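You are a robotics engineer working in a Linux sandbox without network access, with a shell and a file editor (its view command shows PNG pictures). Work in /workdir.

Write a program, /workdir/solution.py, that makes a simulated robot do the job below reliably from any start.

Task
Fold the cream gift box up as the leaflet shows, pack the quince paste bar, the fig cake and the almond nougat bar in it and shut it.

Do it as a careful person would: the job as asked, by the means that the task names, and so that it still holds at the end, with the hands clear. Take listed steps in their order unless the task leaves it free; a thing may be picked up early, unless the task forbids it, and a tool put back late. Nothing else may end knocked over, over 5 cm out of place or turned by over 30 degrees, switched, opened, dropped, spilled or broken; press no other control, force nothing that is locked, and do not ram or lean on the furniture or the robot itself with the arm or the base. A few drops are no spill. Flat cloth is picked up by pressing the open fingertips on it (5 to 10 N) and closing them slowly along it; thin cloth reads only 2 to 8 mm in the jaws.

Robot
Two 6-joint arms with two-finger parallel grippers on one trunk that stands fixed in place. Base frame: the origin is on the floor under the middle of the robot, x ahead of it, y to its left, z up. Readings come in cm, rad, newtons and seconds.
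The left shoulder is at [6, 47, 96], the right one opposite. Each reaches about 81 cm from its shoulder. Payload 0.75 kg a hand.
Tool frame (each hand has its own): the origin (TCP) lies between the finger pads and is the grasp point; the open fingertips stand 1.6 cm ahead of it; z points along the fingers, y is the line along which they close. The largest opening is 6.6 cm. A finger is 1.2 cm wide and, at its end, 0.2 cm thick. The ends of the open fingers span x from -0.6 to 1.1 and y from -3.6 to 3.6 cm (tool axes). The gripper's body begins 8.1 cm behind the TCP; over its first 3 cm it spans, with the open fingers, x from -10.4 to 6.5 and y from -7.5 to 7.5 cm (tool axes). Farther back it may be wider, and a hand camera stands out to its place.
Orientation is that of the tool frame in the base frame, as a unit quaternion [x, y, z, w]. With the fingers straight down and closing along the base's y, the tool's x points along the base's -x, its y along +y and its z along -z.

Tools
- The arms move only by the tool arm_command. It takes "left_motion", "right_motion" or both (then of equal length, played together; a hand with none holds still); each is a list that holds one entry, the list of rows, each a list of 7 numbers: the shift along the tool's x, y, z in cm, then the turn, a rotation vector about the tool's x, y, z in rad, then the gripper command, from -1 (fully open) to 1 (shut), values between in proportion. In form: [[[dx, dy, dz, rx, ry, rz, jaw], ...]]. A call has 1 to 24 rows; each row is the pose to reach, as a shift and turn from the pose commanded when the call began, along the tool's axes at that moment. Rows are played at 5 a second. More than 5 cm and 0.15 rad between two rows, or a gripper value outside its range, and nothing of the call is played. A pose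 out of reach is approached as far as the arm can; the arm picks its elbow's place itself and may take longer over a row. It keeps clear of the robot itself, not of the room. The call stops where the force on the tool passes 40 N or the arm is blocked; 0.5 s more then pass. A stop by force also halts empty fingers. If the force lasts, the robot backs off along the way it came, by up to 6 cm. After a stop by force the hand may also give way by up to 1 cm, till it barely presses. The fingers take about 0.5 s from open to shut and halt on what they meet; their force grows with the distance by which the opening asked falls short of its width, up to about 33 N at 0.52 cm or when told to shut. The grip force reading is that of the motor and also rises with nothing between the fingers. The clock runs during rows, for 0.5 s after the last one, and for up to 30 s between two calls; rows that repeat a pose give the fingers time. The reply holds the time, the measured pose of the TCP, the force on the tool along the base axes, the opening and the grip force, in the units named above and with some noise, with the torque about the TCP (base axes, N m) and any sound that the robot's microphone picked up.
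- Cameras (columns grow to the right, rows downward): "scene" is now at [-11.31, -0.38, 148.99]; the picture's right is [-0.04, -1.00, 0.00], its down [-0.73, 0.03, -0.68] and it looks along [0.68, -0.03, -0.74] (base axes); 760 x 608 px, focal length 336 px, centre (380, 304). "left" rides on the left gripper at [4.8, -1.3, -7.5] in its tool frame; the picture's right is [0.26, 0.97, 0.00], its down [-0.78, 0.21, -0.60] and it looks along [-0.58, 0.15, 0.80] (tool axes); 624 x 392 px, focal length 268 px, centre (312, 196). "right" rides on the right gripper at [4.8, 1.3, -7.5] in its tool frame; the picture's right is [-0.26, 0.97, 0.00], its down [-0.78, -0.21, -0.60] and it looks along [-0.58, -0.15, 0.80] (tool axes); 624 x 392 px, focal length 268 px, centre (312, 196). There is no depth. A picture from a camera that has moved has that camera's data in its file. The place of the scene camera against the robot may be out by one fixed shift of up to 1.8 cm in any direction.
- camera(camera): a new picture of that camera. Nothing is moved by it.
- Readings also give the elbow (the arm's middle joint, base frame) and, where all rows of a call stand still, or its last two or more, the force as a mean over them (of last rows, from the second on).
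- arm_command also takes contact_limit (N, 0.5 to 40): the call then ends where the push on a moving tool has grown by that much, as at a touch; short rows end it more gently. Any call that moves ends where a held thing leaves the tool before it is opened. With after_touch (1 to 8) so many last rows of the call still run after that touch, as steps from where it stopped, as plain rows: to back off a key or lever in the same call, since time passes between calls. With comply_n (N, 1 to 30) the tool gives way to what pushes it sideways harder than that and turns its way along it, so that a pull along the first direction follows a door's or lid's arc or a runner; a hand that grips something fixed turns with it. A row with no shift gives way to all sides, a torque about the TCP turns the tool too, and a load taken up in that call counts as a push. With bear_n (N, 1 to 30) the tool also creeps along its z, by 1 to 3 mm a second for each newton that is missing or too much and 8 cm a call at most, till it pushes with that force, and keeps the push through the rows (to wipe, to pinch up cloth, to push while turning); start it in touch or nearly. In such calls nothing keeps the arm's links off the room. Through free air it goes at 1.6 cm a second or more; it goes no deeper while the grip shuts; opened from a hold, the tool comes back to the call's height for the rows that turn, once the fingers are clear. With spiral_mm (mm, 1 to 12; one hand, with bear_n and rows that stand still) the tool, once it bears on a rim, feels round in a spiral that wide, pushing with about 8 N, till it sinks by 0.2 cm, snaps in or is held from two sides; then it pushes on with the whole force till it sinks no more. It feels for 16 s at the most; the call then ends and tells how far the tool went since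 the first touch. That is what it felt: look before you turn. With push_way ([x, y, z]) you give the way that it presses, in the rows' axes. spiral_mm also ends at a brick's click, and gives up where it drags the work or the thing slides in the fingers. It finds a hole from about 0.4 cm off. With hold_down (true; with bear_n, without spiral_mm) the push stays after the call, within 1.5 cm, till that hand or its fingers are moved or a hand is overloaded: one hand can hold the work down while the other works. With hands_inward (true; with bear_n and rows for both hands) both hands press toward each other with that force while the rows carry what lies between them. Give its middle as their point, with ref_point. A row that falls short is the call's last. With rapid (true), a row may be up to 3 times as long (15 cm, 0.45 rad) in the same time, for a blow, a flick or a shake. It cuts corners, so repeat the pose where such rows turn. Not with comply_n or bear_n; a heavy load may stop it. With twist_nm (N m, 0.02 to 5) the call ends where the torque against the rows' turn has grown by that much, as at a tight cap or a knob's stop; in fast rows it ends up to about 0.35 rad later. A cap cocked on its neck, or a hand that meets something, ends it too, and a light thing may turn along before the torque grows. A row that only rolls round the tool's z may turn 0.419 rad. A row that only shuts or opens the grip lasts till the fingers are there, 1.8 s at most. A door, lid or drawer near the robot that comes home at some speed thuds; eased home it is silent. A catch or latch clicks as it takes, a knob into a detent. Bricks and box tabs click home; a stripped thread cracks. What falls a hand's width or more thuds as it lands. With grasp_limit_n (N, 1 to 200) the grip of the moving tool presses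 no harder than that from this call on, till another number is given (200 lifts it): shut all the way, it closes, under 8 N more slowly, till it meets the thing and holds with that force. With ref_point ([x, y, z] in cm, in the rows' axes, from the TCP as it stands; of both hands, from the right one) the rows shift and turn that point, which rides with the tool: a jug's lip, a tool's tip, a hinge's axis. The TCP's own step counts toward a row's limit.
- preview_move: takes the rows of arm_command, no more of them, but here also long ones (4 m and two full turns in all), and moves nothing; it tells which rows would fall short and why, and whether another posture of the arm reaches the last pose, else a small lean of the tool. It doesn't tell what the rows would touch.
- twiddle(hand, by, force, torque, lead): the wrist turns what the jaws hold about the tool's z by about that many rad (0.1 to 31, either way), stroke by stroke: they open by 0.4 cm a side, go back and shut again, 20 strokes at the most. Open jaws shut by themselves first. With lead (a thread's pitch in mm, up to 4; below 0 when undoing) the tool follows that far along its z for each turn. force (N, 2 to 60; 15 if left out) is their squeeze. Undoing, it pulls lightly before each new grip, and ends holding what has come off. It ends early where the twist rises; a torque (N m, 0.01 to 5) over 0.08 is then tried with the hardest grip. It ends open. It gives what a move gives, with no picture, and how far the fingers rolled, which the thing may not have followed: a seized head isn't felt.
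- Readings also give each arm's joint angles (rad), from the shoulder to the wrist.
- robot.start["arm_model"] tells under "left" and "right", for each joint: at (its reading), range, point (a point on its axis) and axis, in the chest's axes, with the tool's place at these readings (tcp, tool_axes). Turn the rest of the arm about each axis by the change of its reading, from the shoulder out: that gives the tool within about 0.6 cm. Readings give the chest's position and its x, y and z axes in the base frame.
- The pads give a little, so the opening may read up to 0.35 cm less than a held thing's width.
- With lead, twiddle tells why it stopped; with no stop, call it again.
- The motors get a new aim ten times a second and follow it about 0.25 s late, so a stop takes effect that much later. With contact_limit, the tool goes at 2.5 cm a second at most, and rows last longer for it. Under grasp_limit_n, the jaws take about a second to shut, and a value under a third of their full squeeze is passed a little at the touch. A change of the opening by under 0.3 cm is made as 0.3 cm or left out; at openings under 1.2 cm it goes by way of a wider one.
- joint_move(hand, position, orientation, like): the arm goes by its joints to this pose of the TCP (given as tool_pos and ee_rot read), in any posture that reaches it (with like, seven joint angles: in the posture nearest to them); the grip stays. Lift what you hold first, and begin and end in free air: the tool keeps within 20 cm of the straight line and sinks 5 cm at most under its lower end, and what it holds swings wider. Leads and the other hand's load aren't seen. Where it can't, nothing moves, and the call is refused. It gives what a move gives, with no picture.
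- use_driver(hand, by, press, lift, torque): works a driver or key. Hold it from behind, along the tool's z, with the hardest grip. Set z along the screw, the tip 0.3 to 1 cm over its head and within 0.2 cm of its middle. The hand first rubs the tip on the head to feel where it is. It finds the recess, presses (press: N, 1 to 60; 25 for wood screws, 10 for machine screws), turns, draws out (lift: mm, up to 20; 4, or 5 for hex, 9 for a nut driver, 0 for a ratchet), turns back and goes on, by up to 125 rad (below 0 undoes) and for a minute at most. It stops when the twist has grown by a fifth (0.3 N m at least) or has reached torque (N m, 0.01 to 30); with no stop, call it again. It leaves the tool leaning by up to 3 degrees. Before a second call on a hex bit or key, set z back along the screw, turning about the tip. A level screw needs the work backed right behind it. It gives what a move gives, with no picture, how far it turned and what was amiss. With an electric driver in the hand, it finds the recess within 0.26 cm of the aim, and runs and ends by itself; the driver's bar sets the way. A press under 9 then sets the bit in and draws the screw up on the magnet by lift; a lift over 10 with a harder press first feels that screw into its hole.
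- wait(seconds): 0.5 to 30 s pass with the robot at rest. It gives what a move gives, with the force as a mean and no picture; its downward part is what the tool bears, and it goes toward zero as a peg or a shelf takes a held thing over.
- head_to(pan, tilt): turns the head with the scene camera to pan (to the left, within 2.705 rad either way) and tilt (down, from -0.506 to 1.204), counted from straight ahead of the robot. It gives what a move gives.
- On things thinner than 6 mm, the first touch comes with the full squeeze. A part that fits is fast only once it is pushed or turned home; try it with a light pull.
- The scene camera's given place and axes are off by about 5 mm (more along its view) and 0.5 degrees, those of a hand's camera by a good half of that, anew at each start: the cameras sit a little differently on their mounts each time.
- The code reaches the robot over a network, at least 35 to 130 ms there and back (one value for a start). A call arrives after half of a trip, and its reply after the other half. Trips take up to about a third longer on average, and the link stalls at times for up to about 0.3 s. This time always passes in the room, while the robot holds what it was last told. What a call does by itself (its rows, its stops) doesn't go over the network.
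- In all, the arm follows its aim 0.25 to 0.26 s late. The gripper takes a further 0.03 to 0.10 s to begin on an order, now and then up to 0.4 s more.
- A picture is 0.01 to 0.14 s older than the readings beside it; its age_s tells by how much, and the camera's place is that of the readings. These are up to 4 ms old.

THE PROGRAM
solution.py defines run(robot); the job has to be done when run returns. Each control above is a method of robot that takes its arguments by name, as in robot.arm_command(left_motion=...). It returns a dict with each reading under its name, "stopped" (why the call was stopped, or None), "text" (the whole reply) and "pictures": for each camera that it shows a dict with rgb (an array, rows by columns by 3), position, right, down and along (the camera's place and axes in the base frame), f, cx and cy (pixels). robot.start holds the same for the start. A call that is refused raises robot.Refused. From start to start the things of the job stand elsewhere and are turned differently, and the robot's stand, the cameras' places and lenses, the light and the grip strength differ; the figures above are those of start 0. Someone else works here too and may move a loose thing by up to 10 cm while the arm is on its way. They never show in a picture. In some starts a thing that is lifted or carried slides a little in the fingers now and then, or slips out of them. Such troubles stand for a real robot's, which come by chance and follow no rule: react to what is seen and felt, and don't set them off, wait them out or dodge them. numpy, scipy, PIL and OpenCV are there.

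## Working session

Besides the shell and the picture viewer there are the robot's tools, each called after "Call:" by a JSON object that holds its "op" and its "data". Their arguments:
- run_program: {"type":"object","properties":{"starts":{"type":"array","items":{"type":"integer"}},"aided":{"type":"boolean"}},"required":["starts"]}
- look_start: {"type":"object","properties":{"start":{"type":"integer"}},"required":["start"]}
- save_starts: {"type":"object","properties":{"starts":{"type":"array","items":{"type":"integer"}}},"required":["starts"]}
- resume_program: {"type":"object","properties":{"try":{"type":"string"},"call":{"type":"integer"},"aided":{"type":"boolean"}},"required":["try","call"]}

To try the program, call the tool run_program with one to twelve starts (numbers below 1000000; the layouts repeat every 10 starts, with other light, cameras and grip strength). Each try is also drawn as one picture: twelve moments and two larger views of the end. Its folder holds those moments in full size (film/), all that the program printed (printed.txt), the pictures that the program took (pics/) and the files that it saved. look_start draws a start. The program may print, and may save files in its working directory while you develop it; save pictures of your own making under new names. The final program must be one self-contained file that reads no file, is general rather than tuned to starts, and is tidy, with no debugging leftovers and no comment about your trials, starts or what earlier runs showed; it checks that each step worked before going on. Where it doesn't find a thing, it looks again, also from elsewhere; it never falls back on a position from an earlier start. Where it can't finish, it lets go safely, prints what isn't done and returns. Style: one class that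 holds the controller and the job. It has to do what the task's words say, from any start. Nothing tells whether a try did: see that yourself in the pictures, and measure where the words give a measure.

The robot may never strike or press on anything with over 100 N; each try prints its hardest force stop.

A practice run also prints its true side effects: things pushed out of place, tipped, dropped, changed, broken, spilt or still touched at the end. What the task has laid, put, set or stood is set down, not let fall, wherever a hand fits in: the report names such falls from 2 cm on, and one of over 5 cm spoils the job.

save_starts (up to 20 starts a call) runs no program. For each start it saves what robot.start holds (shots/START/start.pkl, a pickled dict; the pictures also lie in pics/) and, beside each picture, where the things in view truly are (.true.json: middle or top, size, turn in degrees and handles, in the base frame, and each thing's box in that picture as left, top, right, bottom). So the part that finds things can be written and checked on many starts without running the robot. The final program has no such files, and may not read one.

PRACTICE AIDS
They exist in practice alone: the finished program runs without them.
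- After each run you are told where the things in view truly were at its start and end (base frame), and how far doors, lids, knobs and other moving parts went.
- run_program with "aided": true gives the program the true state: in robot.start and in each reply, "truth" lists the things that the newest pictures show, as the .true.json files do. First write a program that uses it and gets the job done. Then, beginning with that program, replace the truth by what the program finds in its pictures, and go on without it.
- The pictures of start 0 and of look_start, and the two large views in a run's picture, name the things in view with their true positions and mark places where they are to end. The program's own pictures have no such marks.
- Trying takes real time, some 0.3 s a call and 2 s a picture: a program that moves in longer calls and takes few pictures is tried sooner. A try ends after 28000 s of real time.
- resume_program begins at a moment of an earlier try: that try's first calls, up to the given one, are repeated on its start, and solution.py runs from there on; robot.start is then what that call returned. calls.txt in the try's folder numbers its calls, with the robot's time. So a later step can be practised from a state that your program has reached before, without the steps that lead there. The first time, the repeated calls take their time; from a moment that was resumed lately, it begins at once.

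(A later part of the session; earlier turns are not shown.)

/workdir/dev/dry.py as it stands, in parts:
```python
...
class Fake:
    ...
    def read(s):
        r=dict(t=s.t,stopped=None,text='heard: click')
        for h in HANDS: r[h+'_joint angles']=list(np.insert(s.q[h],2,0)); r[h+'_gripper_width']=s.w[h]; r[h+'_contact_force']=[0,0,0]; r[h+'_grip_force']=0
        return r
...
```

```bash
cd /workdir && sed -n 1180,1560p solution.py
```

```text
    def side_latched(self, hand):
        """Whether a side stays upright by itself; one that has not latched springs back, with its creases half bent."""
        outer, top, inner = parts = [f"{hand} {part}" for part in ("outer", "top", "inner")]
        if self.clicks >= 2:
            self.folds.update(zip(parts, (90.0, 92.0, 87.0)))
            if self.inspect(outer) > 80:
                self.latched.add(hand)
                self.folds.update(zip(parts, (90.0, 92.0, 87.0)), front=88.0, back=88.0)
                return True
        self.folds.update(zip(parts, (50.0, 15.0, 50.0)))
        self.inspect(outer, inner)
        return False

    # ----------------------------------------------------------------------------------- packets

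    def see_packet(self, name, view, near=(42.0, 0.0), span=58.0):
        """The packet's x, y and yaw, or None."""
        pose, top = self.camera_pose(view), self.origin[2] + PACKET[2]
        score, place = match_packet(view, pose, name, np.array([*near[:2], top]), span, 0.5, range(0, 180, 15), self.far)
        if score > 0.8:
            score, place = match_packet(view, pose, name, np.array([*place[:2], top]), 1.0, 0.1,
                                        place[2] + np.arange(-15, 16, 1.5), self.far)
        return place if score > 1.0 else None

    def find_packets(self, names):
        """Finds these packets on the table with the scene camera; for one that is hidden, the hands go and look as well."""
        found = {}
        for spot in (None, (27, -42), (38, -22), (48, -36), (24, -26)):
            if spot:
                self.fly({hand: (*self.room_pose(hand, (*spot, 25), -165, 80), OPEN) for hand in HANDS})
            for camera in ("scene", *HANDS) if spot else ("scene",):
                view = self.take(camera)
                places = {name: self.see_packet(name, view) for name in names if name not in found}
                found.update({name: place for name, place in places.items() if place is not None})
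                if len(found) == len(names):
                    return found
        raise RuntimeError(" and ".join(f"the {name}" for name in names if name not in found) + " cannot be found")

    def look_into_box(self):
        """The u of each packet whose wrapper shows in the opening of the box."""
        self.park()
        view = self.take("scene")
        self.locate(view)
        u, v = np.mgrid[-9:9:0.2, -5:5:0.2]
        seen = colours(view, self.box_camera(view), np.dstack([u, v, 0 * u + 5.3]))
        return {name: u[mask].mean() for name in WRAPPERS if (mask := has_hue(name, *seen)).mean() > 0.012}

    def clear_of_leaflet(self, tip, axes):
        x, y, _ = (tip + (HAND_CORNERS - TIP) @ axes.T).T
        return not ((x > self.far - 1.5) & (abs(y) < 30)).any()

    def can_take(self, hand, way):
        """Whether the arm can come down to the first of these (tip, axes), pass through them all and rise from the last."""
        try:
            q = np.array([[inverse(hand, tip + [dx, 0, z], axes) for tip, axes in way] for dx, z in ((-0.4, 0), (-0.4, 10), (0.6, 10))])
        except RuntimeError:
            return False
        return (abs(np.diff(q, axis=1)).max() < 1.0 and abs(q[..., 5]).max() < 2.8 and q[..., 1].max() < 1.12
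                and q[..., 4].min() > 0.25 and all(self.clear_of_leaflet(*pose) for pose in way)
                and self.can_follow(hand, [q[1, 0], *q[0], q[1, -1]]))

    def plan_carry(self, hand, place, target, holds, onward=()):
        """Waypoints from the packet's place to the target, with the first of these holds that the arm can keep.

        The arm must also be able to go on from over the target to the points in onward.
        """
        least = wrap(target[2] - place[2], 180)
        for hold, turn in itertools.product(holds, (least, least - np.copysign(180, least))):
            start, end = (np.array([*point[:2], self.origin[2] + grasp_height(hold)]) for point in (place, target))
            way = [(start + part * (end - start) + 2.5 * UP, rz(target[2] - (1 - part) * turn) @ hold)
                   for part in np.linspace(0, 1, 6)]
            way = [(start, way[0][1]), *way, (end, way[-1][1])]
            if self.can_take(hand, way[:-1] + [(point, way[-1][1]) for point in onward or [end]]):
                return way
        return None

    def rake(self, hand, name, place):
        """Draws a packet that no grip can reach some way toward the middle of the hand's room, with both fingertips behind it."""
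        wanted = np.degrees(np.arctan2(np.copysign(36, place[1]) - place[1], 42 - place[0]))
        quarter = round((wanted - place[2]) / 90)
        heading = place[2] + 90 * quarter
        forth = rz(heading) @ [1, 0, 0]
        behind = np.array([*place[:2], self.origin[2] + 1.0]) - PACKET[quarter % 2] / 2 * forth
        for elevation, roll in itertools.product((70, 60, 50, 85, 100, 115, 130), (0, 180)):
            axes = lean(heading, elevation, roll)
            first, last = behind - 2.8 * forth, behind + 5.0 * forth
            if self.can_take(hand, [(first, axes), (last, axes)]):
                self.fly({hand: (first + 9.5 * UP, axes, 3.0)})
                self.touch(hand, (first + 2 * UP,), step=2.0, settle=True)
                self.touch(hand, (first,), (last,), (last - 1.5 * forth,), step=0.8)
                self.move(hand, (last - 1.5 * forth + 9.5 * UP,), step=2.0)
                return
        raise RuntimeError(f"the {name} is out of reach")

    def pick(self, hand, name, place, axes):
        """Looks at the packet from close by and takes it gently by its long sides; False if it is not there."""
        def over(height):
            return np.array([*place[:2], self.origin[2] + height])

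        self.fly({hand: (over(10.5), axes, OPEN)})
        for _ in range(4):
            self.move(hand, (over(5), axes, OPEN), step=2.0, settle=True)
            seen = self.see_packet(name, self.take(hand), place, 7.0)
            if seen is None or abs(wrap(seen[2] - place[2], 180)) > 12:
                break
            axes, shift, place = rz(wrap(seen[2] - place[2], 180)) @ axes, np.hypot(*(seen - place)[:2]), seen
            if shift < 1.2:
                if (self.move(hand, (over(3), axes), (over(grasp_height(axes)),), step=1.0, settle=True)
                        and self.move(hand, (None, None, 0.0), hold=7, grasp_limit_n=3.5)
                        and abs(self.width(hand) - PACKET[1]) < 0.7):
                    return True
                break
        self.move(hand, (None, None, OPEN), (forward(hand, self.goal[hand])[0] + 9 * UP,), grasp_limit_n=200)
        return False

    def carry(self, hand, name, place, way, over_box=()):
        """Takes a packet from its place along the way, and on over the box if that is still there, and sets it down.

        Returns False if it did not get there.
        """
        if not self.pick(hand, name, place, way[0][1]):
            return False
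        lifted = forward(hand, self.goal[hand])[0] + way[1][0] - way[0][0]
        held = self.move(hand, (lifted,), *way[2:-1], step=2.0, settle=True) and self.width(hand) > PACKET[1] - 0.6
        if held and over_box and self.in_place():
            way = over_box
            held = self.move(hand, *way[:-1], step=2.0, settle=True) and self.width(hand) > PACKET[1] - 0.6
        held = (held and self.move(hand, (np.minimum(way[-2][0], way[-1][0] + 1.5 * UP),), step=1.0, settle=True)
                and self.move(hand, way[-1], step=0.5, hold=1))
        self.move(hand, (None, None, max(self.width(hand), PACKET[1]) + 0.6), hold=2)
        self.move(hand, (forward(hand, self.goal[hand])[0] + 9 * UP,), step=2.0)
        self.move(hand, (None, None, OPEN), grasp_limit_n=200)
        return held

    def lay_aside(self, name, places, failures):
        """Carries a packet to a free spot at the side; after failures it tries other holds."""
        holds = [rz(flip) @ rx(tilt) @ ry(slant) @ FINGERS_DOWN
                 for tilt in (0, 7, -7) for slant in (0, 15, -15, 30, -30) for flip in (0, 180)]
        place = places[name]
        hand = "left" if place[1] > 0 else "right"
        spots = [np.array([x, *np.copysign((46, 50), place[1])]) for x in range(34, 57)]
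        spot = min(spots, key=lambda spot: abs(spot[0] - place[0]) + 100 * sum(
            max(0, 11 - np.hypot(*(spot - places[other])[:2])) for other in places if other != name))
        way = self.plan_carry(hand, place, spot, holds[2 * failures:] + holds[:2 * failures])
        try:
            if way and failures % 3 < 2:
                return self.carry(hand, name, place, way)
            self.rake(hand, name, place)
        except RuntimeError as trouble:
            print(f"laying the {name} aside: {trouble}")
            self.back_off()
        return failures % 3 < 2 and not way

    def clear_room(self, names):
        """Lays these packets out of the way of the hands and of the blank, turned so that they can be carried into the box."""
        failures = dict.fromkeys(names, 0)
        for _ in range(12):
            places = self.find_packets(names)
            astray = [name for name, (x, y, yaw) in places.items()
                      if not (42 < abs(y) < 52 and 31 < x < 59 and abs(wrap(yaw - np.copysign(50, y), 180)) < 20)]
            if not astray:
                return places
            failures[astray[0]] += not self.lay_aside(astray[0], places, failures[astray[0]])
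            self.park()
        raise RuntimeError("the packets could not be laid out of the way")

    def pack(self):
        """Lays the packets side by side in the box."""
        for _ in range(9):
            packed = self.look_into_box()
            if len(packed) == len(WRAPPERS):
                return
            places = self.clear_room([name for name in WRAPPERS if name not in packed])
            name = max(places, key=lambda name: places[name][1])
            hand = "left" if places[name][1] > 0 else "right"
            slot = max(SLOTS, key=lambda u: min([3.0] + [abs(u - other) for other in packed.values()]))
            hold = rz(-90) @ lean(-90, 75, 180)
            beside, inside = (self.at([u, v, grasp_height(hold)]) for u, v in ((HANDS[hand] * 23.0, 0.0), (slot, 0.35)))
            onward = [beside + 6.9 * UP, inside + 6.9 * UP, inside + CARD * UP]
            way = self.plan_carry(hand, places[name], np.array([*beside[:2], self.yaw + 90]), [hold], onward)
            if not way:
                raise RuntimeError(f"the {name} cannot be carried into the box")
            self.carry(hand, name, places[name], way, [(point,) for point in onward])
            self.withdraw(hand, (16, -3, 2))
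        raise RuntimeError("the packets could not all be packed")

    # ---------------------------------------------------------------------------------- shutting

    def on_lid(self, hand, fold, point, axes, jaw=0.0, finger=(0, 0, 0), push=(0, 0, 0)):
        """A waypoint that rides on the lid: point and axes are counted from its hinge, with the lid upright."""
        return self.pose(hand, LID_HINGE + rx(fold) @ point, rx(fold) @ axes, jaw, rx(fold) @ finger, push)

    def on_tuck(self, lid, fold, jaw, back=0.0, push=(0, 0, 0)):
        """The right hand's waypoint with its jaws astride the tuck flap, or that far back from there."""
        axes = rx(fold) @ lean(0, 24, 180)
        point = [4.8, -0.15, 11.17] + rx(fold) @ [0, 0, 1.9] - back * axes[:, 2]
        return self.on_lid("right", lid, point, axes, jaw, push=push)

    def hold_tuck(self):
        """Pinches the tuck flap, sets the lid upright by it and holds the box down."""
        lid, fold = self.folds["lid"], self.folds.get("tuck", 0.0)
        self.arrive({"right": self.on_tuck(lid, fold, 5.0, 8.0)})
        self.confirm()
        self.touch("right", self.on_tuck(lid, fold, 5.0), step=1.5, settle=True)
        self.move("right", self.on_tuck(lid, fold, 0.0), hold=3)
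        self.check_pinch("right")
        self.move("right", *[self.on_tuck(part * lid, part * fold, 0.0, push=-10 * (1 - part) * UP)
                             for part in np.linspace(1, 0, 7)], step=1.0)
        self.folds.update(lid=0.0, tuck=0.0)

    def on_flap(self, hand, crease, outward, axes, fold, radius, force=0.0):
        """The waypoint with the front finger on the back of a flap of the lid, and the other one behind the lid."""
        normal = cosd(fold) * FRONT - sind(fold) * outward
        point = crease + radius * (cosd(fold) * outward + sind(fold) * FRONT) - 0.3 * normal
        return self.on_lid(hand, 0, point, axes, np.clip(1.2 - point[1], 0, OPEN), FRONT, force * normal)

    def fold_tuck(self):
        """Creases the pinched tuck flap far forward and lets go of it."""
        self.work("right", [self.on_tuck(0, fold, 0.0, push=3 * rx(fold) @ FRONT) for fold in range(0, 61, 10)], 1.0)
        self.work("right", [self.on_tuck(0, fold, 0.0, push=3 * rx(fold) @ FRONT) for fold in range(70, 126, 11)], 1.0)
        self.work("right", [self.on_tuck(0, fold, 0.0) for fold in range(115, 54, -15)], 1.0)
        self.move("right", self.on_tuck(0, 55, 3.0), self.on_tuck(0, 55, 3.0), self.on_tuck(0, 55, 3.0, 8.0), step=2.0)
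        self.folds["tuck"] = 55.0

    def fold_wing(self, hand):
        """Pushes a wing forward from behind and keeps it pinched flat against the lid."""
        def at(fold, radius=3.0, force=0.0):
            return self.on_flap(hand, np.array([9.2, 0, 7.2]), np.array([1, 0, 0]), lean(0, 20, 180), fold, radius, force)

        self.arrive({hand: at(-18, 8.0)})
        self.work(hand, [at(-30), at(-5)], 0.7)
        self.follow(hand, [at(fold, force=min(2 + fold / 20, 4.5)) for fold in range(10, 166, 14)])
        self.work(hand, [self.on_wing(hand, 0, np.zeros(3))] * 4, 0.6)
        self.check_pinch(hand, 2)
        self.folds[f"{hand} wing"] = 103.0
        self.move(hand, (None, None, None, -12 * UP))

    def let_go_lid(self, hand):
        """Opens the jaws that hold the lid's edge a little and draws them out to the side."""
        tip, axes = forward(hand, self.goal[hand])
        self.move(hand, *[(tip - back * axes[:, 2], axes, jaw, np.zeros(3))
                          for back, jaw in ((0, 1.8), (0, 1.8), (3, 2.2), (6, 3.0), (11, 3.0))], step=1.0)

    def on_wing(self, hand, fold, push):
        """The waypoint with a flat wing and the lid between the jaws."""
        return self.on_lid(hand, fold, [6.2, -0.15, 7.2], lean(0, 20, 180), push=push)

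    def lower_lid(self):
        """Swings the lid half shut with both wings held flat, so that they come down inside the side walls."""
        self.move_both({hand: [self.on_wing(hand, fold, -8 * UP) for fold in range(0, 46, 5)] for hand in HANDS}, step=1.0)
        self.folds["lid"] = 45.0
        self.let_go_lid("right")

    def tuck_in(self):
        """The left hand lowers the lid while the right one holds the tuck flap in, so that it passes behind the front wall."""
        axes = lean(-85, 47)

        def behind(lid, fold, radius=3.2, force=0.0):
            normal = rx(lid + fold) @ FRONT
            point = LID_HINGE + rx(lid) @ [-3.0, 0, 11.17] + rx(lid + fold) @ [0, 0.45, radius]
            return self.pose("right", point, axes, push=force * normal)

        def on_top(lid, above=0.0, force=0.0):
            return self.pose("right", LID_HINGE + rx(lid) @ [0, 0.5 + above, 9.6], axes, push=-force * UP)

        def both(steps):
            self.move_both({"right": [behind(lid, fold, np.interp(lid, (60, 71), (3.2, 2.6)), 7) for lid, fold in steps],
                            "left": [self.on_wing("left", lid, -5 * UP - 5 * rx(lid + fold) @ FRONT) for lid, fold in steps]},
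                           step=9.0)

        self.arrive({"right": behind(45, 15, 5.5)})
        self.move("right", behind(45, 30, 3.6), behind(45, 50), step=0.8)
        both([(45, fold) for fold in range(55, 121, 5)])
        both([(lid, 120) for lid in range(47, 62, 2)])
        both([(lid, 120) for lid in range(62, 71)])
        self.move_both({"right": [behind(70, 100, 2.4), behind(70, 65, 2.2), behind(70, 10, 2.0), on_top(70, 1.8), on_top(70)],
                        "left": [self.on_wing("left", 70, -5 * UP)]}, step=0.8)
        self.let_go_lid("left")
        self.move("right", on_top(80, force=4), on_top(90, force=4), step=0.4)
        self.move("right", on_top(90, force=18), hold=2)
        self.withdraw("right", (0, 0, 3), (0, 0, 6))
        self.folds.update({"lid": 90.0, "tuck": 90.0, "left wing": 90.0})

    def shut(self):
        if "tuck" not in self.folds:
            self.inspect("lid")
        self.hold_tuck()
        self.fold_wing("left")
        self.fold_tuck()
        self.fold_wing("right")
        self.lower_lid()
        self.tuck_in()
        self.withdraw("left", (4, 0, 8))

    def is_shut(self):
        self.inspect("lid", "tuck")
        return self.folds["lid"] > 83 and self.folds["tuck"] > 76

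    # --------------------------------------------------------------------------------------- job

    def back_off(self):
        """Lets go and draws the hands back along their fingers, then upward; one that holds the box down goes last."""
        for hand in sorted(HANDS, key=lambda hand: -self.push[hand][2]):
            self.resync(hand)
            tip, axes = self.where(hand)
            jaw = min(self.width(hand) + 2.5, OPEN)
            for back in (8, 5, 2, 0):
                try:
                    self.move(hand, (tip, axes, jaw), (tip,), (tip - back * axes[:, 2],), (tip - back * axes[:, 2] + back * UP,),
                              step=1.5, grasp_limit_n=200)
                    break
                except RuntimeError:
                    continue

    def recentre(self, slack):
        """Brings the box back to its place if it has been pushed more than this far from there."""
        origin, yaw = self.work_place()
        if np.linalg.norm(self.origin - origin) > slack or abs(wrap(self.yaw - yaw)) > 3 * slack:
            if self.folds.get("front", 0) > 22:
                self.release_front("right", self.pinch_front("right"))
                self.inspect("front")
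            else:
                self.park()
                self.place_blank()

    def achieve(self, goal, step, check, slack=2.2):
        """Does a step, with the box within slack of its place, and repeats it until the check finds that it has worked."""
        for _ in range(4):
            try:
                if self.ready:
                    self.recentre(slack)
                step()
            except RuntimeError as trouble:
                print(f"{goal}: {trouble}")
                self.back_off()
            if check():
                return
        raise RuntimeError(f"{goal} did not work")

    def stands(self, least, *names):
        """A check that these creases stay folded at least so far."""
        return lambda: self.inspect(*names) > least

    def steps(self):
        """The job in the leaflet's order: each goal, the step that reaches it and its check."""
        return [
            ("laying out the work", self.prepare, lambda: self.ready),
            ("raising the front wall", self.raise_front, self.stands(22, "front")),
            ("folding the front wall", self.fold_front, self.stands(54, "front"), 7.0),
            ("raising the back wall", self.raise_back, self.stands(32, "back")),
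            ("folding the back wall", self.fold_back, self.stands(62, "back")),
            *[(f"folding the {hand} ears", partial(self.fold_ears, hand),
               self.stands(55, f"{hand} front ear", f"{hand} back ear"), 1.5) for hand in HANDS],
            *[(f"raising the {hand} side", partial(self.raise_side, hand), self.stands(28, f"{hand} outer")) for hand in HANDS],
            *[(f"latching the {hand} side", partial(self.close_side, hand), partial(self.side_latched, hand)) for hand in HANDS],
            ("packing", self.pack, lambda: len(self.look_into_box()) == len(WRAPPERS)),
            ("shutting the lid", self.shut, self.is_shut),
        ]

    def do_job(self):
        left = self.steps()
        try:
            while left:
                self.achieve(*left[0])
                del left[0]
            print("The box is folded, packed and shut.")
        except (RuntimeError, ValueError, cv2.error, self.robot.Refused) as trouble:
            print(f"Giving up, since {trouble}. Not done: {', '.join(goal for goal, *_ in left)}.")
            self.back_off()
        with suppress(RuntimeError):
            self.park()


def run(robot):
    BoxPacker(robot).do_job()
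```

```bash
cd /workdir && cat > dev/lint.py <<'EOF'
import ast, builtins, symtable, sys, re
src = open('solution.py').read()
tree = ast.parse(src)
top = symtable.symtable(src, 'solution.py', 'exec')
globs = {s.get_name() for s in top.get_symbols() if s.is_assigned() or s.is_imported() or s.is_namespace()}
used = set()
def walk(t):
    for s in t.get_symbols():
        n = s.get_name()
        if s.is_referenced() and (s.is_global() or t is top):
            used.add(n)
            if n not in globs and not hasattr(builtins, n):
                print('undefined', n, 'in', t.get_name())
    if t.get_type() == 'function':
        inner = set()
        def free(c):
            for ch in c.get_children():
                for s in ch.get_symbols():
                    if s.is_free(): inner.add(s.get_name())
                free(ch)
        free(t)
        for s in t.get_symbols():
            n = s.get_name()
            if s.is_local() and not s.is_referenced() and n not in inner and n not in ('_', 'self', '.0'):
                print('unused local', n, 'in', t.get_name(), t.get_lineno())
    for c in t.get_children(): walk(c)
walk(top)
print('unused globals', sorted(globs - used))
cls = [n for n in tree.body if isinstance(n, ast.ClassDef)][0]
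meths = {n.name for n in cls.body if isinstance(n, ast.FunctionDef)}
attrs_load = {n.attr for n in ast.walk(cls) if isinstance(n, ast.Attribute) and isinstance(n.value, ast.Name) and n.value.id == 'self' and isinstance(n.ctx, ast.Load)}
attrs_store = {n.attr for n in ast.walk(cls) if isinstance(n, ast.Attribute) and isinstance(n.value, ast.Name) and n.value.id == 'self' and isinstance(n.ctx, ast.Store)}
print('unused methods', sorted(meths - attrs_load))
print('undefined attrs', sorted(attrs_load - meths - attrs_store))
print('unread attrs', sorted(attrs_store - attrs_load))
names = [n.name for n in cls.body if isinstance(n, ast.FunctionDef)]
print('dups', [n for n in set(names) if names.count(n) > 1])
print('long lines', sum(len(l) > 120 for l in src.splitlines()))
EOF
python3 dev/lint.py
```

```text
unused local tip in levers 124
unused local frames in folded 196
unused local folds in align 290
unused local folds in errors 303
unused local pixels in colours 350
unused local step in move_both 525
unused local origin in state 635
unused local yaw in state 635
unused local attempt in find_blank 695
unused local pose in survey 704
unused local middle in blank_path 748
unused local turn in blank_path 748
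unused local start in blank_path 748
unused local pace in drag 779
unused local point in drag 779
unused local tip in withdraw 899
unused local share in work 925
unused local top in side_latched 1180
unused local view in find_packets 1204
unused local seen in look_into_box 1218
unused local mask in look_into_box 1218
unused local dx in can_take 1231
unused local z in can_take 1231
unused local turn in plan_carry 1241
unused local u in lambda 1355
unused local tip in let_go_lid 1417
unused local axes in let_go_lid 1417
unused globals ['rim_samples', 'run']
unused methods ['__init__', 'do_job']
undefined attrs []
unread attrs []
dups []
long lines 42
```

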